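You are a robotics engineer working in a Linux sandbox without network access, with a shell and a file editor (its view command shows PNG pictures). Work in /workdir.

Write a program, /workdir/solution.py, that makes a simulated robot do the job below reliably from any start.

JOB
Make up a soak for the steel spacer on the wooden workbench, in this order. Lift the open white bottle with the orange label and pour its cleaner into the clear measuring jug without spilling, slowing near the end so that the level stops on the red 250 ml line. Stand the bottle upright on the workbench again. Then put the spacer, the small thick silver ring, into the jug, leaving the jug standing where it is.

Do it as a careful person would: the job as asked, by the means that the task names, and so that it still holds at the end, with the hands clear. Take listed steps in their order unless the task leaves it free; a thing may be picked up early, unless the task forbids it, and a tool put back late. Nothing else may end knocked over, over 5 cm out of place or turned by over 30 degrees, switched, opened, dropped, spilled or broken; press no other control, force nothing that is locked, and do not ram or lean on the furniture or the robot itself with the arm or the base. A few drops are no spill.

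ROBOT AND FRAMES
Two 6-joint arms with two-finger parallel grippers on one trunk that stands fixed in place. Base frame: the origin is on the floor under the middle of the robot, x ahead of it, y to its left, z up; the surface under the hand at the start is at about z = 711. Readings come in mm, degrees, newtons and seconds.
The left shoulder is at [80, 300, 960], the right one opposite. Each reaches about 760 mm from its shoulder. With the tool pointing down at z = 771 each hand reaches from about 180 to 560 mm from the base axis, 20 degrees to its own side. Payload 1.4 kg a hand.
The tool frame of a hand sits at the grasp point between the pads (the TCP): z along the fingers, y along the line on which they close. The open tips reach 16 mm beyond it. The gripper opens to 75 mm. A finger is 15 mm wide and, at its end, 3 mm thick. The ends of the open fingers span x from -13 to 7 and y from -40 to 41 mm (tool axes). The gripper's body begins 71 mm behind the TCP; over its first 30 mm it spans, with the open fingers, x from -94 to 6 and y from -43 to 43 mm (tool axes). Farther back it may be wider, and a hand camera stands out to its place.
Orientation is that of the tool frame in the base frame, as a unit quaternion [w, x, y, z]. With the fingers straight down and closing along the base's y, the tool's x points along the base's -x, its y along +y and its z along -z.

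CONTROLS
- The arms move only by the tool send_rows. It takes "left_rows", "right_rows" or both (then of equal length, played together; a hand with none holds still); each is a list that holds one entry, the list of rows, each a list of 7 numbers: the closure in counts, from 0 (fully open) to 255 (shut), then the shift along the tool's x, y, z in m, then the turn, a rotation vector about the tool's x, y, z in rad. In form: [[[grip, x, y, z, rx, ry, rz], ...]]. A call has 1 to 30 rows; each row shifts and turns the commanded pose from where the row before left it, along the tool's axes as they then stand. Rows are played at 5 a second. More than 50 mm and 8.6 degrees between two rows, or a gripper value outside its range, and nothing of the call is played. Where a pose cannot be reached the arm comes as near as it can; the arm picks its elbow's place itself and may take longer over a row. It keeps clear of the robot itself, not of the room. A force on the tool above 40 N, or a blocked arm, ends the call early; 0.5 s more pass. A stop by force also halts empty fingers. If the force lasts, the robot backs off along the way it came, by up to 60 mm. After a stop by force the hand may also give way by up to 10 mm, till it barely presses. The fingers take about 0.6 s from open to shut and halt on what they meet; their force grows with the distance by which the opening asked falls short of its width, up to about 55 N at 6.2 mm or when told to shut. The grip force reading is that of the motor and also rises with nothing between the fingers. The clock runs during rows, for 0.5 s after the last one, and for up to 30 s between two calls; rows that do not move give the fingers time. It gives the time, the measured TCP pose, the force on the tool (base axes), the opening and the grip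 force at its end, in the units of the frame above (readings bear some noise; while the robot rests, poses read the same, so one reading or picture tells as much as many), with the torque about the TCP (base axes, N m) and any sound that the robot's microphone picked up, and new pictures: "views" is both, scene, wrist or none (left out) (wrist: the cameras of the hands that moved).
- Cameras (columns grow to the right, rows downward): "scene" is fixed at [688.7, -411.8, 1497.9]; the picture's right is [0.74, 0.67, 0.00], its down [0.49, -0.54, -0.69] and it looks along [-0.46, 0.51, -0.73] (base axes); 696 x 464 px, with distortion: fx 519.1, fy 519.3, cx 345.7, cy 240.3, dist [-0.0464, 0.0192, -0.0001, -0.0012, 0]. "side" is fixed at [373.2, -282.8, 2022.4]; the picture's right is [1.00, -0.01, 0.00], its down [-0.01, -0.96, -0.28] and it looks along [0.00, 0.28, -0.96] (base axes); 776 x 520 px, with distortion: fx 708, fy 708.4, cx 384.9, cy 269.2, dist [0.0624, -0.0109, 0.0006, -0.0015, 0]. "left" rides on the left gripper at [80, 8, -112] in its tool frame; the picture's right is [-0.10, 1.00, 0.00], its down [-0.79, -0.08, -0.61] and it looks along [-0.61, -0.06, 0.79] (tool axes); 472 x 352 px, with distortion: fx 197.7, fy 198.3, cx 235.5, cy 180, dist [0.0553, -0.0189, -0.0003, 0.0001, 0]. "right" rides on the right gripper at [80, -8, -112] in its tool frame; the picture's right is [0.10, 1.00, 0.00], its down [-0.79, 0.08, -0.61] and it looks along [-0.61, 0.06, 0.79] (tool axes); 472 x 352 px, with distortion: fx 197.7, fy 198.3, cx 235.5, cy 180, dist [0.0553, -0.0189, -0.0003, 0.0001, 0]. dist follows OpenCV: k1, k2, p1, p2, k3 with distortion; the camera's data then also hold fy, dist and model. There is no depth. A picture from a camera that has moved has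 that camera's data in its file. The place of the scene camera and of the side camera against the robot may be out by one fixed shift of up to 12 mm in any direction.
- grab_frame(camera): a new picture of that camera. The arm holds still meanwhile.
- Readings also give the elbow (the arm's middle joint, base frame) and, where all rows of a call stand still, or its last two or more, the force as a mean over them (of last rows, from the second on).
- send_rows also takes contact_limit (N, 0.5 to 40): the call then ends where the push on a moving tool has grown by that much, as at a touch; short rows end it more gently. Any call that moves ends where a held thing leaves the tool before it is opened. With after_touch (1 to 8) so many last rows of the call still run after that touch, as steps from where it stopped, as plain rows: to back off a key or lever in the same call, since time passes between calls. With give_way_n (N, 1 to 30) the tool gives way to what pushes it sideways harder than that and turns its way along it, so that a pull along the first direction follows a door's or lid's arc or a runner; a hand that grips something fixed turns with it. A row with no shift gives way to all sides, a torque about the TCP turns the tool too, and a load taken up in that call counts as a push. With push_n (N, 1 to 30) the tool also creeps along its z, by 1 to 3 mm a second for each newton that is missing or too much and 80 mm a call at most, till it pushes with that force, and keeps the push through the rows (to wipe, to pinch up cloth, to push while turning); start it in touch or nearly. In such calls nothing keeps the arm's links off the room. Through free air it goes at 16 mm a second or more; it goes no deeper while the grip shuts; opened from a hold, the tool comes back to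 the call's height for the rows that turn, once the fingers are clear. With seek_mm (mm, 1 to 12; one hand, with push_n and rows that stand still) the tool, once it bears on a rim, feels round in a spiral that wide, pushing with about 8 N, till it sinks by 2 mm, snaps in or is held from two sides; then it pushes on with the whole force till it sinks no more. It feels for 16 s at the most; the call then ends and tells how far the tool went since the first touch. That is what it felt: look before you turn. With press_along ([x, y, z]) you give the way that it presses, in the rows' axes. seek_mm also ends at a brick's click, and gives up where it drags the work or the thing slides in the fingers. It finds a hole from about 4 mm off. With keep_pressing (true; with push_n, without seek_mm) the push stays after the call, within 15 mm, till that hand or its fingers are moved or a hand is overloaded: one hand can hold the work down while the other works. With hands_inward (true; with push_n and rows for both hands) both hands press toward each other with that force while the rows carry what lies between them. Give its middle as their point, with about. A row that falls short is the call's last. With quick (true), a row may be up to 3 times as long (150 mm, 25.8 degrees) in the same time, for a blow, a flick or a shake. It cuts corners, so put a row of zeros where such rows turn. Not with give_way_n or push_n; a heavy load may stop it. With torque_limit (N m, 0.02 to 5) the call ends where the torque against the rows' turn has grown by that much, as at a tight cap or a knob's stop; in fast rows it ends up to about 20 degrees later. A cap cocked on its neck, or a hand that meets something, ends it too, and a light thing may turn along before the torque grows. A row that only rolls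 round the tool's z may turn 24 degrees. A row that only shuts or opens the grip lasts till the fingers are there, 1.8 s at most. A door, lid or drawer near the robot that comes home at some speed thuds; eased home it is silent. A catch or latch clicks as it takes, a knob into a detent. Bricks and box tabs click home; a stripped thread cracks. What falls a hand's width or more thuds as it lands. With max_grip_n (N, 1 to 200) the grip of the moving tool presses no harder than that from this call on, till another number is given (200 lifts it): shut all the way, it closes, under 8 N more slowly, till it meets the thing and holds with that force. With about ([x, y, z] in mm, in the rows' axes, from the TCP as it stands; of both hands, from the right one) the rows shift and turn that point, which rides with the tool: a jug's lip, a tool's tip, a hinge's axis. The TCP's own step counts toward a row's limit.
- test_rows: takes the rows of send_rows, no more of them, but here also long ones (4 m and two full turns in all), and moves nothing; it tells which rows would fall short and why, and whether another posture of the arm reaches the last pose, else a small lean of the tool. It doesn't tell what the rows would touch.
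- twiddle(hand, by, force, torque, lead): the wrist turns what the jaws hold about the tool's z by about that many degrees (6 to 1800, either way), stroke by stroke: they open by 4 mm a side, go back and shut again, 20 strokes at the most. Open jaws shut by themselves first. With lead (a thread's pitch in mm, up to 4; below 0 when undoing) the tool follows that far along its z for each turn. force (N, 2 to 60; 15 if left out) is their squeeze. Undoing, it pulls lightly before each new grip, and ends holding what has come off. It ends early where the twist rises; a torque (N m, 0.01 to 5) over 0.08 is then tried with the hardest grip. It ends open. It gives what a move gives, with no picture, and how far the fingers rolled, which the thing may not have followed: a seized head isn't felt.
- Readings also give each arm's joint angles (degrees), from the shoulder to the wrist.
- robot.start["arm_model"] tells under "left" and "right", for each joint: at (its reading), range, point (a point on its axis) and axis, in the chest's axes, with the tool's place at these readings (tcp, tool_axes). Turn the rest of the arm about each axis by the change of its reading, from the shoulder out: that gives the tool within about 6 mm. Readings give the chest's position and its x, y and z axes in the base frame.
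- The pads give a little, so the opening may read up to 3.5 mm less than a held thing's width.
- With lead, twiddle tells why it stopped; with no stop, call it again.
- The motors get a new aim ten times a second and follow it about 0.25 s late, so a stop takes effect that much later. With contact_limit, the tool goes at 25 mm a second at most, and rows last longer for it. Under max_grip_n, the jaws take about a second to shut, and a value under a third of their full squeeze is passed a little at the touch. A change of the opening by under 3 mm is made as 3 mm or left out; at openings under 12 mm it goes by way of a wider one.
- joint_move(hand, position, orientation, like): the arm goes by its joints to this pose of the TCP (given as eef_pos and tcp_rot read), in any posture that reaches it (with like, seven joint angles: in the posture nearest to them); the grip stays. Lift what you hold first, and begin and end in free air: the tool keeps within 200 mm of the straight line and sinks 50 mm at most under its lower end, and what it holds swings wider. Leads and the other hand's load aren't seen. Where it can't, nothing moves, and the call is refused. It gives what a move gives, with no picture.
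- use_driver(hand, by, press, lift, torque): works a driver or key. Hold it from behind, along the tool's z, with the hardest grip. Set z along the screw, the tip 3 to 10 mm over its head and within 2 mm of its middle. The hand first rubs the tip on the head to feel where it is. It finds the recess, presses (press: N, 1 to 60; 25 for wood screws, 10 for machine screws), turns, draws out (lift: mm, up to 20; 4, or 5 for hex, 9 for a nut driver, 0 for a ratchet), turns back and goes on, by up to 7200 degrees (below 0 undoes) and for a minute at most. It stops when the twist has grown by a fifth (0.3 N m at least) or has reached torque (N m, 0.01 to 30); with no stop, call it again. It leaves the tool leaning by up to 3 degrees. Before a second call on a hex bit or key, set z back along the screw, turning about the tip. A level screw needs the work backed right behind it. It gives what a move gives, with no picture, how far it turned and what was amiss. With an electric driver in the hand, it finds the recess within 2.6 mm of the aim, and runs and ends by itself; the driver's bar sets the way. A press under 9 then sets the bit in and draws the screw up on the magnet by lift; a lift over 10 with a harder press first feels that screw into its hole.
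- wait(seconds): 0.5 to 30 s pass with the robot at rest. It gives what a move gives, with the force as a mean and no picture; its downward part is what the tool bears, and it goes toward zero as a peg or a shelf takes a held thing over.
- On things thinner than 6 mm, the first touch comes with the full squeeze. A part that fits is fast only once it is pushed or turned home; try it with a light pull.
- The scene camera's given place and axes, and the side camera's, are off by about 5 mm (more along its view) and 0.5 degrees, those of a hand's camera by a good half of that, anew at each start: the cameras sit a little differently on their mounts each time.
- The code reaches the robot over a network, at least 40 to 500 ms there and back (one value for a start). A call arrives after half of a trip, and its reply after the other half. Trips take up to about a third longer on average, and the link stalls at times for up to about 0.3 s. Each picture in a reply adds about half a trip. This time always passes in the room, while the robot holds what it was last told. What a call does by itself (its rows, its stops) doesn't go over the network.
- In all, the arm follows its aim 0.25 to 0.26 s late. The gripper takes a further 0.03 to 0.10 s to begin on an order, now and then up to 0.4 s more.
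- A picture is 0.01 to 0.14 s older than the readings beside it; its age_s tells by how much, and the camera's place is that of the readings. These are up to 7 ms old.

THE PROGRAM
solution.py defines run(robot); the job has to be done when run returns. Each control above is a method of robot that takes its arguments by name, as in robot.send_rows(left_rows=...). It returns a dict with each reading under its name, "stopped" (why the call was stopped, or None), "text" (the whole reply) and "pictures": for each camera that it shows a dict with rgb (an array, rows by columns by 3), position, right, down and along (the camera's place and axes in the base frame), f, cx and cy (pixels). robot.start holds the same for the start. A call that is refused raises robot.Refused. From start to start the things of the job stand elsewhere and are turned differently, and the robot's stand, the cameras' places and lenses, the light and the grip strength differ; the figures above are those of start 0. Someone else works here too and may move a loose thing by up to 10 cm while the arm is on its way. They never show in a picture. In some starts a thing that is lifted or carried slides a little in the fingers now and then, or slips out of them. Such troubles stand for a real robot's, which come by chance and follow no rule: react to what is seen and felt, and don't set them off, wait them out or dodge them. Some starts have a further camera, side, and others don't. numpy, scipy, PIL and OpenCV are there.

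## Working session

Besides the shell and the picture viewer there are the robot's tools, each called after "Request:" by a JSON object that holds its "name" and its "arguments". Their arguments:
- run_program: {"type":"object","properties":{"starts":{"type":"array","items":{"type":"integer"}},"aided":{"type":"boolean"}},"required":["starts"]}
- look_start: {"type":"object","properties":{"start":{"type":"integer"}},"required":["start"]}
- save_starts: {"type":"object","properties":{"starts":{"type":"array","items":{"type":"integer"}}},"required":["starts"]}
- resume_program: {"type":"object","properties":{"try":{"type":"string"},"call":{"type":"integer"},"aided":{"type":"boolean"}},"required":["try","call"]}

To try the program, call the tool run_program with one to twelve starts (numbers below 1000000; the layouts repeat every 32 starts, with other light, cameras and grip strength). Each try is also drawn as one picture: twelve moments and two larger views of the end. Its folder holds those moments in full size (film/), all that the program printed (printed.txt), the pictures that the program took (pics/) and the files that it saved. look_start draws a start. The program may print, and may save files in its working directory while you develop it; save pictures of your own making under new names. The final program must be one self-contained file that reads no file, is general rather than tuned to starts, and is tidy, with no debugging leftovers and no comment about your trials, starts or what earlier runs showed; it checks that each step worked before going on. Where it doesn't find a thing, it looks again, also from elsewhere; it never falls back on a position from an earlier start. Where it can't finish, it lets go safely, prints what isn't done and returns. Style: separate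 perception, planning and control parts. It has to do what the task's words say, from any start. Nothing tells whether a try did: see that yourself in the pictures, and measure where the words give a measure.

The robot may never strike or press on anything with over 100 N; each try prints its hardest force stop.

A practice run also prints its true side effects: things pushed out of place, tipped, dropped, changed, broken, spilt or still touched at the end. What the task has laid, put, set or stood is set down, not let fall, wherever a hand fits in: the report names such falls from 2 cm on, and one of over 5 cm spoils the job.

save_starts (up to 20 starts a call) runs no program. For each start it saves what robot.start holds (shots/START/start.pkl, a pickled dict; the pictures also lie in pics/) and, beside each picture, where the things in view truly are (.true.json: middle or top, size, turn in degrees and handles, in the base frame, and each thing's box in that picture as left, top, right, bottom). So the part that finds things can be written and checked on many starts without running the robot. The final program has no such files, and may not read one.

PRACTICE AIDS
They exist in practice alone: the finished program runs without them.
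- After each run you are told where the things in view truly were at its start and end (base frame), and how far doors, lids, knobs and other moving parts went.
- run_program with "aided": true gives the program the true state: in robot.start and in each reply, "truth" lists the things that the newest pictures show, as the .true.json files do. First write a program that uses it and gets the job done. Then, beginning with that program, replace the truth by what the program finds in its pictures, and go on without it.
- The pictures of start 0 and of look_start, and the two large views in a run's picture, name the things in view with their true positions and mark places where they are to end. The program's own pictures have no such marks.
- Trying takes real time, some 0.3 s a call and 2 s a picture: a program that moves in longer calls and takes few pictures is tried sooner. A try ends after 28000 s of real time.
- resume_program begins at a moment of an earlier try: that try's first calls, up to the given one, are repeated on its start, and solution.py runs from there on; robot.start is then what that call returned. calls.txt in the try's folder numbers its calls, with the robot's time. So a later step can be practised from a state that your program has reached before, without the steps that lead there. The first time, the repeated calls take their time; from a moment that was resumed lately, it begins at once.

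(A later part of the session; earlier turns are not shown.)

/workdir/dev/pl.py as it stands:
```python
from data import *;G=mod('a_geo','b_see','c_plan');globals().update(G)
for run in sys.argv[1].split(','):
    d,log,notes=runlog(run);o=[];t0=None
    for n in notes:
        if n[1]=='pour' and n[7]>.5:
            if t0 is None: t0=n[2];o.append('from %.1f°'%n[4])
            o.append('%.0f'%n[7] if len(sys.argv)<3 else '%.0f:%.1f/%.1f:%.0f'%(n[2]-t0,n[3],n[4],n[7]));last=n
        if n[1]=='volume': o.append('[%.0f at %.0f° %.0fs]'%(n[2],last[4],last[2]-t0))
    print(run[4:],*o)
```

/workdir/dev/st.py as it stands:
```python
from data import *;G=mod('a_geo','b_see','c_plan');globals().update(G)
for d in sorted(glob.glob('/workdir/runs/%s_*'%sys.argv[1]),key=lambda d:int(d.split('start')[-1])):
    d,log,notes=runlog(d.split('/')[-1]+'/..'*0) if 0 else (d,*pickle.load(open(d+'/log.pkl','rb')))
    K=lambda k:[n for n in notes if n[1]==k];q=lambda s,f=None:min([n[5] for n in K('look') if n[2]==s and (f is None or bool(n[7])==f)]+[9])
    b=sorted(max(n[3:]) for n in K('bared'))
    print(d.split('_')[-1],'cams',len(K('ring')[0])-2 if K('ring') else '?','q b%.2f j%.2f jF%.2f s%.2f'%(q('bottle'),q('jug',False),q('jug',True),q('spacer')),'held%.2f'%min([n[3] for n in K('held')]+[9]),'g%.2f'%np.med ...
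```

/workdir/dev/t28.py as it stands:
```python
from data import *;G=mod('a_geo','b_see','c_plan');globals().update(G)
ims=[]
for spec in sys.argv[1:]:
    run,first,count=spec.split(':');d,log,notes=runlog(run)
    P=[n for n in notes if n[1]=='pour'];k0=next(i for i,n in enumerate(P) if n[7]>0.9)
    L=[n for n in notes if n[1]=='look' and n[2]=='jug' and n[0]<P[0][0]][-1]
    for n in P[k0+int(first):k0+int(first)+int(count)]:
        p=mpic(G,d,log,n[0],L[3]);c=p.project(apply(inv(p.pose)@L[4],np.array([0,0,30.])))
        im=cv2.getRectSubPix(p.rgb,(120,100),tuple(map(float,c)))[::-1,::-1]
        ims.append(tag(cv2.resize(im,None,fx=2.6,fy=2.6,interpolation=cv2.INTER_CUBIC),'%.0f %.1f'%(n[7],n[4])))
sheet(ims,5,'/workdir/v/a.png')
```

Request:
{"name": "run_program", "arguments": {"starts": [19,21,27,28,29,30,31,33,34,35]}}

```text
start 19: the program ran to its end; ended at 320 s after 228 calls; force stops 0; side effects: none; picture: runs/019_start19/film.png
truly, at the start (base frame, mm): bath cleaner bottle middle [406.0, -146.0, 835.0], turned 150.0 degrees; measuring jug middle [499.0, 15.0, 783.0], turned 16.0 degrees; wooden workbench top [710.0, -87.0, 711.0], turned -90.0 degrees; thick steel spacer middle [536.0, 141.0, 720.0], turned 108.0 degrees; lid middle [550.0, -380.0, 723.0], turned -90.0 degrees; red bar bush middle [660.0, -260.0, 733.0], turned -90.0 degrees; red bar bush middle [670.0, -350.0, 733.0], turned -90.0 degrees; red test probe middle [650.0, 503.0, 722.0], turned 90.0 degrees; two-core probe lead middle [718.0, 343.0, 714.0]; long end link nut middle [650.0, 45.0, 759.0], turned -90.0 degrees; vice jaw middle [360.0, -670.0, 781.0], slid to 0.0 (shut 0.0, open 80.0); short end link nut middle [715.0, -110.0, 759.0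], turned 90.0 degrees; long end link middle [650.0, -56.0, 742.0], turned -90.0 degrees; vice screw bar middle [285.0, -670.0, 757.0], turned to 0.0 degrees (shut 0.0, open 200.0); grease tub lid middle [780.0, -430.0, 760.0], turned -90.0 degrees; grease tub middle [780.0, -430.0, 736.0], turned -90.0 degrees
truly, at the end (base frame, mm): bath cleaner bottle middle [420.0, -147.0, 835.0], turned 72.0 degrees; measuring jug middle [499.0, 15.0, 783.0], turned 16.0 degrees; wooden workbench top [710.0, -87.0, 711.0], turned -90.0 degrees; thick steel spacer middle [471.0, 22.0, 724.0], turned 172.0 degrees; vice jaw middle [360.0, -670.0, 781.0], slid to 0.0 (shut 0.0, open 80.0); vice screw bar middle [285.0, -670.0, 757.0], turned to 0.0 degrees (shut 0.0, open 200.0); lid middle [550.0, -380.0, 723.0], turned -90.0 degrees
truly, parts that move: vice jaw slides from 0 (shut) to 80 (open) mm: 0 at the start, 0 to 0 on the way, 0 at the end; vice screw bar turns from 0 (shut) to 200 (open) degrees: 0 at the start, 0 to 0 on the way, 0 at the end; parts bath run key slides from 0 (shut) to 2 (open) mm: -0 at the start, -0 to -0 on the way, -0 at the end; parts scale tare button slides from 0 (shut) to 2 (open) mm: -0 at the start, -0 to -0 on the way, -0 at the end; test supply power key slides from 0 (shut) to 2 (open) mm: -0 at the start, -0 to -0 on the way, -0 at the end
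The jug holds 246 ml.

start 21: the program ran to its end; ended at 261 s after 295 calls; force stops 0; side effects: none; picture: runs/019_start21/film.png
truly, at the start (base frame, mm): bath cleaner bottle middle [410.0, -222.0, 835.0], turned 113.0 degrees; measuring jug middle [490.0, 57.0, 783.0], turned -18.0 degrees; wooden workbench top [710.0, -137.0, 711.0], turned -90.0 degrees; thick steel spacer middle [530.0, 198.0, 720.0], turned 45.0 degrees; lid middle [550.0, -430.0, 723.0], turned -90.0 degrees; red bar bush middle [660.0, -310.0, 733.0], turned -90.0 degrees; red bar bush middle [670.0, -400.0, 733.0], turned -90.0 degrees; short end link nut middle [715.0, -160.0, 759.0], turned 90.0 degrees; long end link middle [650.0, -106.0, 742.0], turned -90.0 degrees; short end link middle [715.0, -84.0, 742.0], turned 90.0 degrees; red test probe middle [650.0, 453.0, 722.0], turned 90.0 degrees; long end link nut middle [650.0, -5.0, 759.0], turned -90.0 degrees; grease tub lid middle [780.0, -480.0, 760.0], turned -90.0 degrees; two-core probe lead middle [718.0, 293.0, 714.0]; grease tub middle [780.0, -480.0, 736.0], turned -90.0 degrees; parts bath run key middle [839.0, -228.0, 741.0], slid to -0.0 (shut 0.0, open 2.0)
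truly, at the end (base frame, mm): bath cleaner bottle middle [429.0, -230.0, 835.0], turned 56.0 degrees; measuring jug middle [490.0, 57.0, 783.0], turned -18.0 degrees; wooden workbench top [710.0, -137.0, 711.0], turned -90.0 degrees; thick steel spacer middle [464.0, 67.0, 724.0], turned 112.0 degrees; lid middle [550.0, -430.0, 723.0], turned -90.0 degrees; vice jaw middle [360.0, -720.0, 781.0], slid to 0.0 (shut 0.0, open 80.0); vice screw bar middle [285.0, -720.0, 757.0], turned to 0.0 degrees (shut 0.0, open 200.0)
truly, parts that move: parts bath run key slides from 0 (shut) to 2 (open) mm: -0 at the start, -0 to -0 on the way, -0 at the end; vice jaw slides from 0 (shut) to 80 (open) mm: 0 at the start, 0 to 0 on the way, 0 at the end; vice screw bar turns from 0 (shut) to 200 (open) degrees: 0 at the start, 0 to 0 on the way, 0 at the end; test supply power key slides from 0 (shut) to 2 (open) mm: -0 at the start, -0 to -0 on the way, -0 at the end; parts scale tare button slides from 0 (shut) to 2 (open) mm: -0 at the start, -0 to -0 on the way, -0 at the end
The jug holds 246 ml.
Starting the step again: a move ended early (stopped in row 5 (left hand): the held thing left the tool; the commanded pose is now the measured one).
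Starting the step again: a move ended early (stopped in row 4 (left hand): the held thing left the tool; the commanded pose is now the measured one).

start 27: the program ran to its end; ended at 268 s after 250 calls; force stops 0; side effects: none; picture: runs/019_start27/film.png
truly, at the start (base frame, mm): bath cleaner bottle middle [444.0, -280.0, 835.0], turned -43.0 degrees; measuring jug middle [467.0, 17.0, 783.0], turned -85.0 degrees; wooden workbench top [660.0, -137.0, 711.0], turned -90.0 degrees; thick steel spacer middle [392.0, 230.0, 720.0], turned 22.0 degrees; lid middle [500.0, -430.0, 723.0], turned -90.0 degrees; red test probe middle [600.0, 453.0, 722.0], turned 90.0 degrees; two-core probe lead middle [668.0, 293.0, 714.0]; red bar bush middle [610.0, -310.0, 733.0], turned -90.0 degrees; red bar bush middle [620.0, -400.0, 733.0], turned -90.0 degrees; long end link nut middle [600.0, -5.0, 759.0], turned -90.0 degrees; test supply power key middle [755.0, 374.0, 738.0], slid to -0.0 (shut 0.0, open 2.0); long end link middle [600.0, -106.0, 742.0], turned -90.0 degrees; short end link nut middle [665.0, -160.0, 759.0], turned 90.0 degrees; vice jaw middle [310.0, -720.0, 781.0], slid to 0.0 (shut 0.0, open 80.0); short end link middle [665.0, -84.0, 742.0], turned 90.0 degrees; vice screw bar middle [235.0, -720.0, 757.0], turned to 0.0 degrees (shut 0.0, open 200.0)
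truly, at the end (base frame, mm): bath cleaner bottle middle [442.0, -272.0, 835.0], turned -128.0 degrees; measuring jug middle [467.0, 17.0, 783.0], turned -85.0 degrees; wooden workbench top [660.0, -137.0, 711.0], turned -90.0 degrees; thick steel spacer middle [469.0, 32.0, 724.0], turned 1.0 degrees; lid middle [500.0, -430.0, 723.0], turned -90.0 degrees; vice jaw middle [310.0, -720.0, 781.0], slid to 0.0 (shut 0.0, open 80.0); vice screw bar middle [235.0, -720.0, 757.0], turned to 0.0 degrees (shut 0.0, open 200.0); red test probe middle [600.0, 453.0, 722.0], turned 90.0 degrees; red bar bush middle [620.0, -400.0, 733.0], turned -90.0 degrees; red bar bush middle [610.0, -310.0, 733.0], turned -90.0 degrees
truly, parts that move: test supply power key slides from 0 (shut) to 2 (open) mm: -0 at the start, -0 to -0 on the way, -0 at the end; vice jaw slides from 0 (shut) to 80 (open) mm: 0 at the start, 0 to 0 on the way, 0 at the end; vice screw bar turns from 0 (shut) to 200 (open) degrees: 0 at the start, 0 to 0 on the way, 0 at the end; parts bath run key slides from 0 (shut) to 2 (open) mm: -0 at the start, -0 to -0 on the way, -0 at the end; parts scale tare button slides from 0 (shut) to 2 (open) mm: -0 at the start, -0 to -0 on the way, -0 at the end
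The jug holds 248 ml.

start 28: the program ran to its end; ended at 184 s after 224 calls; force stops 0; side effects: none; picture: runs/019_start28/film.png
truly, at the start (base frame, mm): bath cleaner bottle middle [432.0, -226.0, 835.0], turned -138.0 degrees; measuring jug middle [470.0, 47.0, 783.0], turned -88.0 degrees; wooden workbench top [660.0, -87.0, 711.0], turned -90.0 degrees; thick steel spacer middle [513.0, 257.0, 720.0], turned 60.0 degrees; lid middle [500.0, -380.0, 723.0], turned -90.0 degrees; two-core probe lead middle [668.0, 343.0, 714.0]; red test probe middle [600.0, 503.0, 722.0], turned 90.0 degrees; red bar bush middle [610.0, -260.0, 733.0], turned -90.0 degrees; long end link nut middle [600.0, 45.0, 759.0], turned -90.0 degrees; red bar bush middle [620.0, -350.0, 733.0], turned -90.0 degrees; vice jaw middle [310.0, -670.0, 781.0], slid to 0.0 (shut 0.0, open 80.0); vice screw bar middle [235.0, -670.0, 757.0], turned to 0.0 degrees (shut 0.0, open 200.0); test supply power key middle [755.0, 424.0, 738.0], slid to -0.0 (shut 0.0, open 2.0); long end link middle [600.0, -56.0, 742.0], turned -90.0 degrees; short end link nut middle [665.0, -110.0, 759.0], turned 90.0 degrees; parts scale tare button middle [764.0, 115.0, 730.0], slid to -0.0 (shut 0.0, open 2.0)
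truly, at the end (base frame, mm): bath cleaner bottle middle [444.0, -225.0, 835.0], turned -138.0 degrees; measuring jug middle [470.0, 47.0, 783.0], turned -88.0 degrees; wooden workbench top [660.0, -87.0, 711.0], turned -90.0 degrees; thick steel spacer middle [470.0, 63.0, 724.0], turned 35.0 degrees; vice jaw middle [310.0, -670.0, 781.0], slid to 0.0 (shut 0.0, open 80.0); lid middle [500.0, -380.0, 723.0], turned -90.0 degrees; vice screw bar middle [235.0, -670.0, 757.0], turned to 0.0 degrees (shut 0.0, open 200.0); red test probe middle [600.0, 503.0, 722.0], turned 90.0 degrees; red bar bush middle [620.0, -350.0, 733.0], turned -90.0 degrees; red bar bush middle [610.0, -260.0, 733.0], turned -90.0 degrees
truly, parts that move: vice jaw slides from 0 (shut) to 80 (open) mm: 0 at the start, 0 to 0 on the way, 0 at the end; vice screw bar turns from 0 (shut) to 200 (open) degrees: 0 at the start, 0 to 0 on the way, 0 at the end; test supply power key slides from 0 (shut) to 2 (open) mm: -0 at the start, -0 to -0 on the way, -0 at the end; parts scale tare button slides from 0 (shut) to 2 (open) mm: -0 at the start, -0 to -0 on the way, -0 at the end; parts bath run key slides from 0 (shut) to 2 (open) mm: -0 at the start, -0 to -0 on the way, -0 at the end
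The jug holds 243 ml.

start 29: the program ran to its end; ended at 211 s after 232 calls; force stops 0; side effects: none; picture: runs/019_start29/film.png
truly, at the start (base frame, mm): bath cleaner bottle middle [384.0, -252.0, 835.0], turned -58.0 degrees; measuring jug middle [451.0, -29.0, 783.0], turned -26.0 degrees; wooden workbench top [660.0, -137.0, 711.0], turned -90.0 degrees; thick steel spacer middle [494.0, 248.0, 720.0], turned -90.0 degrees; red bar bush middle [610.0, -310.0, 733.0], turned -90.0 degrees; lid middle [500.0, -430.0, 723.0], turned -90.0 degrees; red bar bush middle [620.0, -400.0, 733.0], turned -90.0 degrees; short end link nut middle [665.0, -160.0, 759.0], turned 90.0 degrees; long end link middle [600.0, -106.0, 742.0], turned -90.0 degrees; red test probe middle [600.0, 453.0, 722.0], turned 90.0 degrees; short end link middle [665.0, -84.0, 742.0], turned 90.0 degrees; grease tub lid middle [730.0, -480.0, 760.0], turned -90.0 degrees; two-core probe lead middle [668.0, 293.0, 714.0]; grease tub middle [730.0, -480.0, 736.0], turned -90.0 degrees; parts bath run key middle [789.0, -228.0, 741.0], slid to -0.0 (shut 0.0, open 2.0); long end link nut middle [600.0, -5.0, 759.0], turned -90.0 degrees
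truly, at the end (base frame, mm): bath cleaner bottle middle [386.0, -253.0, 835.0], turned -121.0 degrees; measuring jug middle [451.0, -29.0, 783.0], turned -26.0 degrees; wooden workbench top [660.0, -137.0, 711.0], turned -90.0 degrees; thick steel spacer middle [443.0, -19.0, 724.0], turned -119.0 degrees; lid middle [500.0, -430.0, 723.0], turned -90.0 degrees; vice jaw middle [310.0, -720.0, 781.0], slid to 0.0 (shut 0.0, open 80.0); vice screw bar middle [235.0, -720.0, 757.0], turned to 0.0 degrees (shut 0.0, open 200.0); red bar bush middle [620.0, -400.0, 733.0], turned -90.0 degrees; red test probe middle [600.0, 453.0, 722.0], turned 90.0 degrees; red bar bush middle [610.0, -310.0, 733.0], turned -90.0 degrees
truly, parts that move: parts bath run key slides from 0 (shut) to 2 (open) mm: -0 at the start, -0 to -0 on the way, -0 at the end; vice jaw slides from 0 (shut) to 80 (open) mm: 0 at the start, 0 to 0 on the way, 0 at the end; test supply power key slides from 0 (shut) to 2 (open) mm: -0 at the start, -0 to -0 on the way, -0 at the end; vice screw bar turns from 0 (shut) to 200 (open) degrees: 0 at the start, 0 to 0 on the way, 0 at the end; parts scale tare button slides from 0 (shut) to 2 (open) mm: -0 at the start, -0 to -0 on the way, -0 at the end
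The jug holds 246 ml.

start 30: the program ran to its end; ended at 539 s after 464 calls; force stops 0; side effects: none; picture: runs/019_start30/film.png
truly, at the start (base frame, mm): bath cleaner bottle middle [400.0, -147.0, 835.0], turned -148.0 degrees; measuring jug middle [495.0, 42.0, 783.0], turned 97.0 degrees; wooden workbench top [710.0, -87.0, 711.0], turned -90.0 degrees; thick steel spacer middle [530.0, 188.0, 720.0], turned 83.0 degrees; lid middle [550.0, -380.0, 723.0], turned -90.0 degrees; red bar bush middle [660.0, -260.0, 733.0], turned -90.0 degrees; red bar bush middle [670.0, -350.0, 733.0], turned -90.0 degrees; red test probe middle [650.0, 503.0, 722.0], turned 90.0 degrees; two-core probe lead middle [718.0, 343.0, 714.0]; long end link nut middle [650.0, 45.0, 759.0], turned -90.0 degrees; vice jaw middle [360.0, -670.0, 781.0], slid to 0.0 (shut 0.0, open 80.0); short end link nut middle [715.0, -110.0, 759.0], turned 90.0 degrees; long end link middle [650.0, -56.0, 742.0], turned -90.0 degrees; vice screw bar middle [285.0, -670.0, 757.0], turned to 0.0 degrees (shut 0.0, open 200.0); grease tub lid middle [780.0, -430.0, 760.0], turned -90.0 degrees; steel parts dish middle [640.0, -620.0, 732.0], turned -90.0 degrees
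truly, at the end (base frame, mm): bath cleaner bottle middle [410.0, -152.0, 835.0], turned -110.0 degrees; measuring jug middle [495.0, 42.0, 783.0], turned 97.0 degrees; wooden workbench top [710.0, -87.0, 711.0], turned -90.0 degrees; thick steel spacer middle [528.0, 167.0, 728.0], turned 21.0 degrees; vice jaw middle [360.0, -670.0, 781.0], slid to 0.0 (shut 0.0, open 80.0); vice screw bar middle [285.0, -670.0, 757.0], turned to 0.0 degrees (shut 0.0, open 200.0); lid middle [550.0, -380.0, 723.0], turned -90.0 degrees
truly, parts that move: vice jaw slides from 0 (shut) to 80 (open) mm: 0 at the start, 0 to 0 on the way, 0 at the end; vice screw bar turns from 0 (shut) to 200 (open) degrees: 0 at the start, 0 to 0 on the way, 0 at the end; parts scale tare button slides from 0 (shut) to 2 (open) mm: -0 at the start, -0 to -0 on the way, -0 at the end; test supply power key slides from 0 (shut) to 2 (open) mm: -0 at the start, -0 to -0 on the way, -0 at the end; parts bath run key slides from 0 (shut) to 2 (open) mm: -0 at the start, -0 to -0 on the way, -0 at the end
Starting the step again: a move ended early (stopped in row 5 (right hand): the held thing left the tool; the commanded pose is now the measured one).
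The jug holds 247 ml.
Starting the step again: a move ended early (stopped in row 6 (left hand): the held thing left the tool; the commanded pose is now the measured one).
Starting the step again: the spacer is not where it was.
Starting the step again: a pose is out of reach.
Starting the step again: the spacer is not where it was.
Starting the step again: the spacer is not where it was.
Starting the step again: the spacer is not where it was.
Starting the step again: a move ended early (stopped in row 5 (left hand): the held thing left the tool; the commanded pose is now the measured one).
Not done: put the spacer into the jug.

start 31: the program ran to its end; ended at 259 s after 282 calls; force stops 0; side effects: none; picture: runs/019_start31/film.png
truly, at the start (base frame, mm): bath cleaner bottle middle [464.0, -206.0, 835.0], turned -39.0 degrees; measuring jug middle [507.0, 56.0, 783.0], turned -179.0 degrees; wooden workbench top [710.0, -137.0, 711.0], turned -90.0 degrees; thick steel spacer middle [535.0, 270.0, 720.0], turned -95.0 degrees; lid middle [550.0, -430.0, 723.0], turned -90.0 degrees; red bar bush middle [660.0, -310.0, 733.0], turned -90.0 degrees; red bar bush middle [670.0, -400.0, 733.0], turned -90.0 degrees; red test probe middle [650.0, 453.0, 722.0], turned 90.0 degrees; two-core probe lead middle [718.0, 293.0, 714.0]; long end link middle [650.0, -106.0, 742.0], turned -90.0 degrees; short end link nut middle [715.0, -160.0, 759.0], turned 90.0 degrees; short end link middle [715.0, -84.0, 742.0], turned 90.0 degrees; long end link nut middle [650.0, -5.0, 759.0], turned -90.0 degrees; vice jaw middle [360.0, -720.0, 781.0], slid to 0.0 (shut 0.0, open 80.0); grease tub lid middle [780.0, -480.0, 760.0], turned -90.0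 degrees; test supply power key middle [805.0, 374.0, 738.0], slid to -0.0 (shut 0.0, open 2.0)
truly, at the end (base frame, mm): bath cleaner bottle middle [498.0, -220.0, 835.0], turned -128.0 degrees; measuring jug middle [507.0, 56.0, 783.0], turned -179.0 degrees; wooden workbench top [710.0, -137.0, 711.0], turned -90.0 degrees; thick steel spacer middle [513.0, 60.0, 724.0], turned -123.0 degrees; lid middle [550.0, -430.0, 723.0], turned -90.0 degrees; vice jaw middle [360.0, -720.0, 781.0], slid to 0.0 (shut 0.0, open 80.0); vice screw bar middle [285.0, -720.0, 757.0], turned to 0.0 degrees (shut 0.0, open 200.0)
truly, parts that move: vice jaw slides from 0 (shut) to 80 (open) mm: 0 at the start, 0 to 0 on the way, 0 at the end; test supply power key slides from 0 (shut) to 2 (open) mm: -0 at the start, -0 to -0 on the way, -0 at the end; vice screw bar turns from 0 (shut) to 200 (open) degrees: 0 at the start, 0 to 0 on the way, 0 at the end; parts bath run key slides from 0 (shut) to 2 (open) mm: -0 at the start, -0 to -0 on the way, -0 at the end; parts scale tare button slides from 0 (shut) to 2 (open) mm: -0 at the start, -0 to -0 on the way, -0 at the end
The jug holds 250 ml.
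Starting the step again: a move ended early (stopped in row 1 (left hand): the held thing left the tool; the commanded pose is now the measured one).

start 33: the program ran to its end; ended at 273 s after 233 calls; force stops 0; side effects: none; picture: runs/019_start33/film.png
truly, at the start (base frame, mm): bath cleaner bottle middle [345.0, -172.0, 835.0], turned 132.0 degrees; measuring jug middle [429.0, 64.0, 783.0], turned -72.0 degrees; wooden workbench top [660.0, -87.0, 711.0], turned -90.0 degrees; thick steel spacer middle [548.0, 218.0, 720.0], turned -32.0 degrees; lid middle [500.0, -380.0, 723.0], turned -90.0 degrees; red bar bush middle [610.0, -260.0, 733.0], turned -90.0 degrees; red bar bush middle [620.0, -350.0, 733.0], turned -90.0 degrees; two-core probe lead middle [668.0, 343.0, 714.0]; red test probe middle [600.0, 503.0, 722.0], turned 90.0 degrees; short end link nut middle [665.0, -110.0, 759.0], turned 90.0 degrees; long end link nut middle [600.0, 45.0, 759.0], turned -90.0 degrees; long end link middle [600.0, -56.0, 742.0], turned -90.0 degrees; grease tub lid middle [730.0, -430.0, 760.0], turned -90.0 degrees; grease tub middle [730.0, -430.0, 736.0], turned -90.0 degrees; vice jaw middle [310.0, -670.0, 781.0], slid to 0.0 (shut 0.0, open 80.0); short end link middle [665.0, -34.0, 742.0], turned 90.0 degrees
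truly, at the end (base frame, mm): bath cleaner bottle middle [350.0, -175.0, 835.0], turned 72.0 degrees; measuring jug middle [429.0, 64.0, 783.0], turned -72.0 degrees; wooden workbench top [660.0, -87.0, 711.0], turned -90.0 degrees; thick steel spacer middle [418.0, 80.0, 724.0], turned -24.0 degrees; vice jaw middle [310.0, -670.0, 781.0], slid to 0.0 (shut 0.0, open 80.0); lid middle [500.0, -380.0, 723.0], turned -90.0 degrees; vice screw bar middle [235.0, -670.0, 757.0], turned to 0.0 degrees (shut 0.0, open 200.0); red test probe middle [600.0, 503.0, 722.0], turned 90.0 degrees; red bar bush middle [620.0, -350.0, 733.0], turned -90.0 degrees; red bar bush middle [610.0, -260.0, 733.0], turned -90.0 degrees
truly, parts that move: vice jaw slides from 0 (shut) to 80 (open) mm: 0 at the start, 0 to 0 on the way, 0 at the end; vice screw bar turns from 0 (shut) to 200 (open) degrees: 0 at the start, 0 to 0 on the way, 0 at the end; test supply power key slides from 0 (shut) to 2 (open) mm: -0 at the start, -0 to -0 on the way, -0 at the end; parts scale tare button slides from 0 (shut) to 2 (open) mm: -0 at the start, -0 to -0 on the way, -0 at the end; parts bath run key slides from 0 (shut) to 2 (open) mm: -0 at the start, -0 to -0 on the way, -0 at the end
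The jug holds 245 ml.

start 34: the program ran to its end; ended at 373 s after 449 calls; force stops 0; side effects: none; picture: runs/019_start34/film.png
truly, at the start (base frame, mm): bath cleaner bottle middle [434.0, -171.0, 835.0], turned -30.0 degrees; measuring jug middle [500.0, 44.0, 783.0], turned 96.0 degrees; wooden workbench top [660.0, -87.0, 711.0], turned -90.0 degrees; thick steel spacer middle [368.0, 201.0, 720.0], turned -40.0 degrees; lid middle [500.0, -380.0, 723.0], turned -90.0 degrees; red bar bush middle [610.0, -260.0, 733.0], turned -90.0 degrees; red bar bush middle [620.0, -350.0, 733.0], turned -90.0 degrees; two-core probe lead middle [668.0, 343.0, 714.0]; red test probe middle [600.0, 503.0, 722.0], turned 90.0 degrees; long end link nut middle [600.0, 45.0, 759.0], turned -90.0 degrees; short end link nut middle [665.0, -110.0, 759.0], turned 90.0 degrees; long end link middle [600.0, -56.0, 742.0], turned -90.0 degrees; grease tub lid middle [730.0, -430.0, 760.0], turned -90.0 degrees; grease tub middle [730.0, -430.0, 736.0], turned -90.0 degrees; vice jaw middle [310.0, -670.0, 781.0], slid to 0.0 (shut 0.0, open 80.0); short end link middle [665.0, -34.0, 742.0], turned 90.0 degrees
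truly, at the end (base frame, mm): bath cleaner bottle middle [445.0, -170.0, 835.0], turned 55.0 degrees; measuring jug middle [500.0, 44.0, 783.0], turned 96.0 degrees; wooden workbench top [660.0, -87.0, 711.0], turned -90.0 degrees; thick steel spacer middle [497.0, 32.0, 724.0], turned -64.0 degrees; vice jaw middle [310.0, -670.0, 781.0], slid to 0.0 (shut 0.0, open 80.0); lid middle [500.0, -380.0, 723.0], turned -90.0 degrees; vice screw bar middle [235.0, -670.0, 757.0], turned to 0.0 degrees (shut 0.0, open 200.0); red test probe middle [600.0, 503.0, 722.0], turned 90.0 degrees; red bar bush middle [620.0, -350.0, 733.0], turned -90.0 degrees; red bar bush middle [610.0, -260.0, 733.0], turned -90.0 degrees
truly, parts that move: vice jaw slides from 0 (shut) to 80 (open) mm: 0 at the start, 0 to 0 on the way, 0 at the end; test supply power key slides from 0 (shut) to 2 (open) mm: -0 at the start, -0 to -0 on the way, -0 at the end; parts scale tare button slides from 0 (shut) to 2 (open) mm: -0 at the start, -0 to -0 on the way, -0 at the end; vice screw bar turns from 0 (shut) to 200 (open) degrees: 0 at the start, 0 to 0 on the way, 0 at the end; parts bath run key slides from 0 (shut) to 2 (open) mm: -0 at the start, -0 to -0 on the way, -0 at the end
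Starting the step again: the level stays under the line.
The jug holds 253 ml.

start 35: the program ran to its end; ended at 228 s after 237 calls; force stops 0; side effects: none; picture: runs/019_start35/film.png
truly, at the start (base frame, mm): bath cleaner bottle middle [373.0, -251.0, 835.0], turned -70.0 degrees; measuring jug middle [499.0, -67.0, 783.0], turned -84.0 degrees; wooden workbench top [660.0, -87.0, 711.0], turned -90.0 degrees; thick steel spacer middle [518.0, 134.0, 720.0], turned 75.0 degrees; lid middle [500.0, -380.0, 723.0], turned -90.0 degrees; red bar bush middle [610.0, -260.0, 733.0], turned -90.0 degrees; red bar bush middle [620.0, -350.0, 733.0], turned -90.0 degrees; short end link nut middle [665.0, -110.0, 759.0], turned 90.0 degrees; grease tub lid middle [730.0, -430.0, 760.0], turned -90.0 degrees; grease tub middle [730.0, -430.0, 736.0], turned -90.0 degrees; long end link middle [600.0, -56.0, 742.0], turned -90.0 degrees; two-core probe lead middle [668.0, 343.0, 714.0]; red test probe middle [600.0, 503.0, 722.0], turned 90.0 degrees; short end link middle [665.0, -34.0, 742.0], turned 90.0 degrees; parts bath run key middle [789.0, -178.0, 741.0], slid to -0.0 (shut 0.0, open 2.0); long end link nut middle [600.0, 45.0, 759.0], turned -90.0 degrees
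truly, at the end (base frame, mm): bath cleaner bottle middle [397.0, -261.0, 835.0], turned -125.0 degrees; measuring jug middle [499.0, -67.0, 783.0], turned -84.0 degrees; wooden workbench top [660.0, -87.0, 711.0], turned -90.0 degrees; thick steel spacer middle [499.0, -54.0, 724.0], turned 47.0 degrees; vice jaw middle [310.0, -670.0, 781.0], slid to 0.0 (shut 0.0, open 80.0); lid middle [500.0, -380.0, 723.0], turned -90.0 degrees; vice screw bar middle [235.0, -670.0, 757.0], turned to 0.0 degrees (shut 0.0, open 200.0); red test probe middle [600.0, 503.0, 722.0], turned 90.0 degrees; red bar bush middle [620.0, -350.0, 733.0], turned -90.0 degrees; red bar bush middle [610.0, -260.0, 733.0], turned -90.0 degrees
truly, parts that move: parts bath run key slides from 0 (shut) to 2 (open) mm: -0 at the start, -0 to -0 on the way, -0 at the end; vice jaw slides from 0 (shut) to 80 (open) mm: 0 at the start, 0 to 0 on the way, 0 at the end; vice screw bar turns from 0 (shut) to 200 (open) degrees: 0 at the start, 0 to 0 on the way, 0 at the end; test supply power key slides from 0 (shut) to 2 (open) mm: -0 at the start, -0 to -0 on the way, -0 at the end; parts scale tare button slides from 0 (shut) to 2 (open) mm: -0 at the start, -0 to -0 on the way, -0 at the end
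The jug holds 245 ml.
```

```bash
cd /workdir/dev; python st.py 019; python tl.py 019_start30 | cut -c1-4500; python pl.py 019_start34 v | cut -c1-3500; python tl.py 019_start31 | cut -c1-2500
```

```text
start19 cams 2 q b0.36 j0.34 jF0.35 s0.68 held0.57 g0.56 bared ['0.00', '0.00'] drift 2/0.93 unsure [] ring ['0.02', '0.59'] turns 1 t3
start21 cams 2 q b0.43 j0.32 jF0.44 s0.64 held0.52 g0.57 bared ['0.00', '0.00'] drift 2/0.95 unsure [] ring ['0.02', '0.01', '0.02', '0.44'] turns 1 t4
start27 cams 2 q b0.43 j0.29 jF0.29 s0.48 held0.47 g0.48 bared ['0.02', '0.02'] drift 4/0.96 unsure [] ring ['0.02', '0.42'] turns 1 t6
start28 cams 2 q b0.51 j0.33 jF0.34 s0.54 held0.54 g0.55 bared ['0.00', '0.00'] drift 2/0.97 unsure [('jug', 1)] ring ['0.01', '0.39'] turns 0 t3
start29 cams 2 q b0.45 j0.34 jF0.31 s0.46 held0.48 g0.57 bared ['0.00', '0.01'] drift 3/0.94 unsure [] ring ['0.01', '0.50'] turns 1 t3
start30 cams 2 q b0.34 j0.35 jF9.00 s0.10 held0.41 g0.48 bared ['0.00', '0.00'] drift 2/0.95 unsure [('spacer', 4), ('spacer', 4), ('spacer', 4), ('spacer', 4), ('spacer', 4), ('spacer', 4)] ring ['0.02', '0.03', '0.03', '0.02', '0.02', '0.02', '0.02'] turns 1 t5
start31 cams 2 q b0.41 j0.30 jF0.43 s0.52 held0.55 g0.55 bared ['0.00', '0.01'] drift 0/0.97 unsure [] ring ['0.02', '0.02', '0.69'] turns 1 t2
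start33 cams 2 q b0.35 j0.28 jF0.34 s0.41 held0.51 g0.58 bared ['0.00', '0.01'] drift 3/0.96 unsure [] ring ['0.02', '0.44'] turns 1 t7
start34 cams 2 q b0.37 j0.14 jF0.28 s0.47 held0.44 g0.12 bared ['0.00', '0.00'] drift 3/0.95 unsure [('jug', 4), ('jug', 1)] ring ['0.06', '0.47'] turns 1 t3
start35 cams 2 q b0.41 j0.32 jF0.36 s0.50 held0.51 g0.51 bared ['0.00', '0.00'] drift 3/0.95 unsure [] ring ['0.04', '0.45'] turns 1 t2
== 019_start30
6 find jug [493, 32, 0] 0 find bottle [398, -142, -148] 0 plan 31.5 36.4 | 10 b q0.65 t1 [397,-150,710] | 16 b q0.62 t1 [400,-149,710] | 22 neck 35.5 | 29 find jug [495, 30, 0] 0 find bottle [397, -145, -109] 0 plan 70.6 0.00 | 33 b q0.57 t2 [410,-144,715] | 39 b q0.47 t2 [406,-148,714] | 45 b q0.34 t3 [409,-150,721] | 50 b q0.41 t2 [404,-149,711] | 55 body 59.0 | 57 find jug [494, 33, 0] 0 | 64 j q0.35 t0 [495,19,709] | 71 j q0.41 t0 [497,16,707] | 73 STOP stopped in row 5 (right hand): the held thing left the tool; the commanded pose is now the measured one trouble a move ended early (stopped in row 5 (right hand): the held thing left the tool; the commanded pose is now the measured one) | 80 find jug [495, 33, 0] 0 find bottle [394, -150, 69] 0 plan 69.6 0.00 | 84 b q0.56 t2 [407,-150,715] | 89 b q0.47 t2 [402,-155,714] | 94 b q0.49 t2 [400,-154,713] | 100 b q0.41 t2 [401,-157,711] | 106 body 59.2 | 108 find jug [495, 30, 0] 0 | 115 j q0.37 t0 [496,16,708] | 122 j q0.39 t1 [498,17,707] | 125 weight 6.1 | 
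start34 from 81.5° 0:81.2/81.5:12 1:82.1/82.0:13 2:83.0/82.8:13 3:83.9/83.8:13 [18 at 84° 3s] 9:79.1/79.2:18 10:80.3/80.6:17 12:81.4/81.8:18 [18 at 82° 12s] 18:76.4/76.2:17 20:77.6/77.8:17 21:78.9/79.1:18 22:80.0/80.1:17 23:81.1/81.6:17 24:82.3/82.4:17 25:83.4/83.7:17 [18 at 84° 25s] 32:77.4/77.4:18 33:78.6/78.7:18 34:79.7/80.1:17 35:80.9/81.3:17 36:82.1/82.2:17 37:83.2/83.4:17 38:84.3/84.8:17 [18 at 85° 38s] 45:78.3/78.0:18 46:79.5/79.7:17 47:80.6/80.9:17 48:81.8/82.3:18 49:82.8/83.2:17 50:83.9/84.2:17 52:85.0/85.5:17 [18 at 85° 52s] 58:79.3/79.4:18 60:80.5/81.0:18 61:81.6/82.2:17 62:82.8/83.1:17 63:83.9/84.1:18 64:84.9/85.5:18 [18 at 85° 64s] 151:87.0/85.8:1 151:88.1/86.7:7 152:88.8/87.6:13 153:89.3/87.9:57 154:89.3/87.8:68 155:89.3/88.0:78 156:89.7/88.4:91 157:90.1/88.7:101 158:90.6/88.7:117 159:91.0/89.7:122 160:91.4/90.4:143 161:91.9/90.4:163 162:92.0/90.4:172 163:92.2/90.2:184 164:92.6/91.2:194 165:92.8/91.2:205 166:92.9/91.2:215 167:92.9/91.3:224 168:92.9/91.3:234 169:92.9/91.3:241 [243 at 91° 169s] 175:90.4/90.0:242 176:90.9/90.7:244 177:91.2/91.0:247 178:91.3/91.0:250 [253 at 91° 178s]
== 019_start31
6 find jug [519, 57, 0] 0 find bottle [461, -202, 140] 0 plan 140.9 -88.3 | 10 b q0.58 t2 [475,-202,717] | 16 b q0.58 t2 [474,-202,717] | 20 neck 36.9 | 27 find jug [519, 58, 0] 0 find bottle [478, -218, 51] 0 plan 51.2 0.00 | 31 b q0.57 t2 [488,-223,716] | 36 b q0.52 t2 [484,-227,715] | 41 b q0.47 t2 [481,-224,715] | 45 b q0.41 t2 [479,-225,711] | 49 body 59.3 | 51 find jug [519, 58, 0] 0 | 58 j q0.31 t2 [522,55,719] | 65 j q0.30 t2 [524,54,719] | 68 weight 5.0 | Traceback (most recent call last):
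  File "/workdir/dev/tl.py", line 20, in <module>
    t=truth_at(log,i)['bath cleaner bottle'];m=apply(n[2],np.array([0,0,124.]))
      ~~~~~~~~~~~~~~~^^^^^^^^^^^^^^^^^^^^^^^
KeyError: 'bath cleaner bottle'
Traceback (most recent call last):
  File "/workdir/dev/tl.py", line 20, in <module>
    t=truth_at(log,i)['bath cleaner bottle'];m=apply(n[2],np.array([0,0,124.]))
      ~~~~~~~~~~~~~~~^^^^^^^^^^^^^^^^^^^^^^^
KeyError: 'bath cleaner bottle'
```

View /workdir/runs/019_start30/film.png

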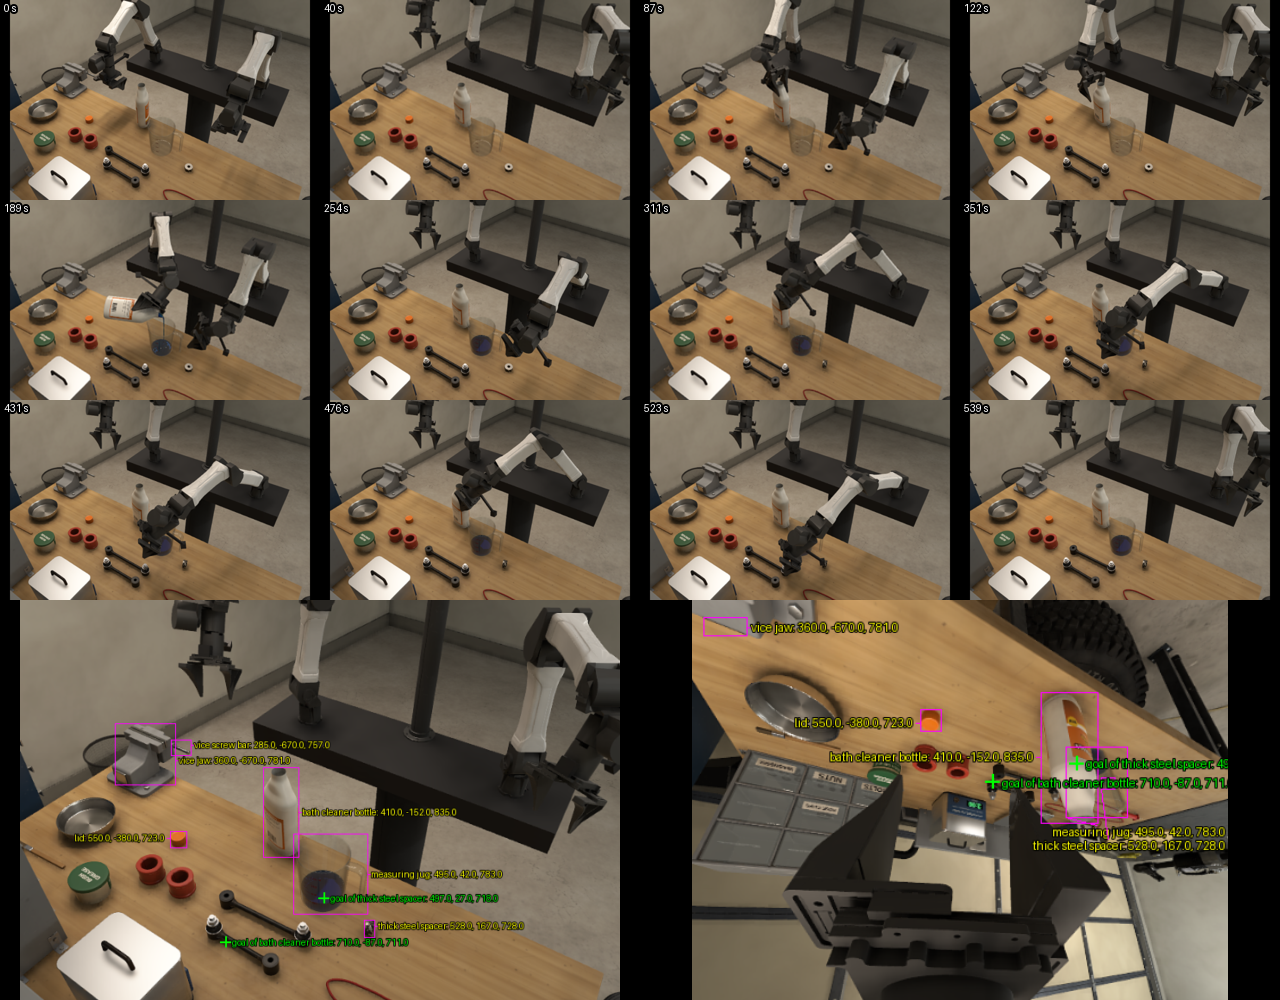

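```bash
cd /workdir/dev; sed -i "s/t=truth_at(log,i)\['bath cleaner bottle'\];/t=truth_at(log,i).get('bath cleaner bottle');/" tl.py; python tl.py 019_start30 | sed 's/.*volume/.../' | cut -c1-3000;  python tl.py 019_start34 | cut -c1-2500; python tl.py 019_start31 | sed 's/.*weight/.../'| cut -c1-700; python t28.py 019_start34:-3:15
```

```text
== 019_start30
... 246.7 | 229 held q0.41 | 233 held q0.44 | 236 d6.3 | 237 d5.7 | 238 d6.3 | 239 d0.5 | 246 find bottle [409, -148, 70] 0 | 248 find jug [494, 32, 0] 0 ring 0.01 0.02 find spacer [531, 192, 0] 0 | 252 s q0.68 t2 [529,184,709] | 258 s q0.66 t2 [531,182,709] | 264 s q0.67 t1 [531,183,708] | 270 spacer 33.0 | 272 STOP stopped in row 6 (left hand): the held thing left the tool; the commanded pose is now the measured one trouble a move ended early (stopped in row 6 (left hand): the held thing left the tool; the commanded pose is now the measured one) | 277 find jug [494, 31, 0] 0 ring 0.01 0.03 | 297 find spacer [422, -109, 0] UNSURE 4 | 301 s q0.14 t1 [429,-110,712] trouble the spacer is not where it was | 304 find jug [496, 29, 0] 0 ring 0.01 0.03 | 324 find spacer [642, 35, 0] UNSURE 4 | 328 s q0.20 t2 [667,29,717] trouble a pose is out of reach | 331 find jug [494, 31, 0] 0 ring 0.00 0.02 | 351 find spacer [641, 38, 0] UNSURE 4 | 355 s q0.16 t0 [656,41,709] trouble the spacer is not where it was | 358 find jug [495, 33, 0] 0 ring 0.01 0.02 | 378 find spacer [641, 37, 0] UNSURE 4 | 382 s q0.19 t2 [665,29,717] | 388 s q0.14 t5 [669,23,729] trouble the spacer is not where it was | 391 find jug [496, 29, 0] 0 ring 0.01 0.02 | 411 find spacer [421, -108, 0] UNSURE 4 | 415 s q0.10 t5 [392,-128,724] trouble the spacer is not where it was | 418 find jug [496, 29, 0] 0 ring 0.01 0.02 | 438 find spacer [641, 37, 0] UNSURE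 4 | 442 s q0.19 t3 [652,47,714] | 448 s q0.17 t3 [654,49,711] | 454 s q0.24 t3 [654,46,710] | 459 spacer 33.2 | 461 STOP stopped in row 5 (left hand): the held thing left the tool; the commanded pose is now the measured one trouble a move ended early (stopped in row 5 (left hand): the held thing left the tool; the commanded pose is now the measured one) | 
== 019_start34
6 find jug [496, 36, 0] 0 find bottle [428, -164, 150] 0 plan -29.4 88.6 | 10 b q0.63 t1 [440,-171,715] | 16 b q0.64 t1 [440,-172,714] | 22 neck 39.0 | 29 find jug [497, 34, 0] 0 find bottle [427, -162, 56] 0 plan 56.5 0.00 | 33 b q0.59 t2 [425,-172,706] | 38 b q0.55 t2 [427,-176,704] | 44 b q0.46 t2 [428,-173,704] | 48 b q0.37 t3 [428,-172,702] | 53 body 59.3 | 55 find jug [498, 34, 0] 0 | 62 j q0.28 t2 [501,25,704] | 69 j q0.26 t2 [502,26,705] | 72 weight 5.6 | 76 held q0.54 | 95 held q0.51 | 98 held q0.52 | 125 held q0.46 | 128 held q0.46 | 141 volume 17.7 | 152 volume 17.7 | 171 volume 17.5 | 190 volume 17.6 | 209 volume 17.6 | 226 volume 17.6 | 227 trouble the level stays under the line | 242 find jug [506, 53, 0] UNSURE 4 | 249 j q0.14 t2 [492,44,712] | 256 j q0.17 t2 [500,44,710] | 258 weight 6.8 | 262 held q0.51 | 266 held q0.53 | 284 held q0.52 | 310 held q0.45 | 314 held q0.46 | 370 volume 242.6 | 383 volume 253.3 | 388 held q0.44 | 391 held q0.44 | 395 d7.4 | 396 d5.2 | 397 d-1.5 | 404 find bottle [440, -162, -124] 0 | 408 find jug [497, 36, 0] 1 ring 0.01 0.06 find spacer [363, 208, 0] 0 | 412 s q0.63 t1 [371,201,709] | 416 s q0.52 t1 [370,198,709] | 421 s q0.47 t1 [371,198,708] | 427 spacer 33.1 | 432 j q0.28 t1 [501,26,714] | 438 j q0.29 t2 [501,24,715] | 449 ring 0.40 0.47 | 
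== 019_start31
... 5.0 | 72 held q0.60 | 75 held q0.60 | 93 held q0.60 | 120 held q0.55 | 174 volume 240.5 | 191 volume 250.1 | 196 held q0.61 | 200 held q0.59 | 203 d6.0 | 204 d6.6 | 205 d3.8 | 206 d0.1 | 213 find bottle [495, -216, 51] 0 | 215 find jug [520, 57, 0] 0 ring 0.01 0.02 find spacer [533, 274, 0] 0 | 219 s q0.63 t1 [540,268,709] | 225 s q0.53 t1 [539,267,710] | 229 s q0.52 t2 [539,267,710] | 233 spacer 33.1 | 235 STOP stopped in row 1 (left hand): the held thing left the tool; the commanded pose is now the measured one trouble a move ended early (stopped in row 1 (left hand): the held thing left the tool; the commanded pose is now the measured one) | 240 find jug [520, 57, 0] 0 ring 0.01 0.02 
```

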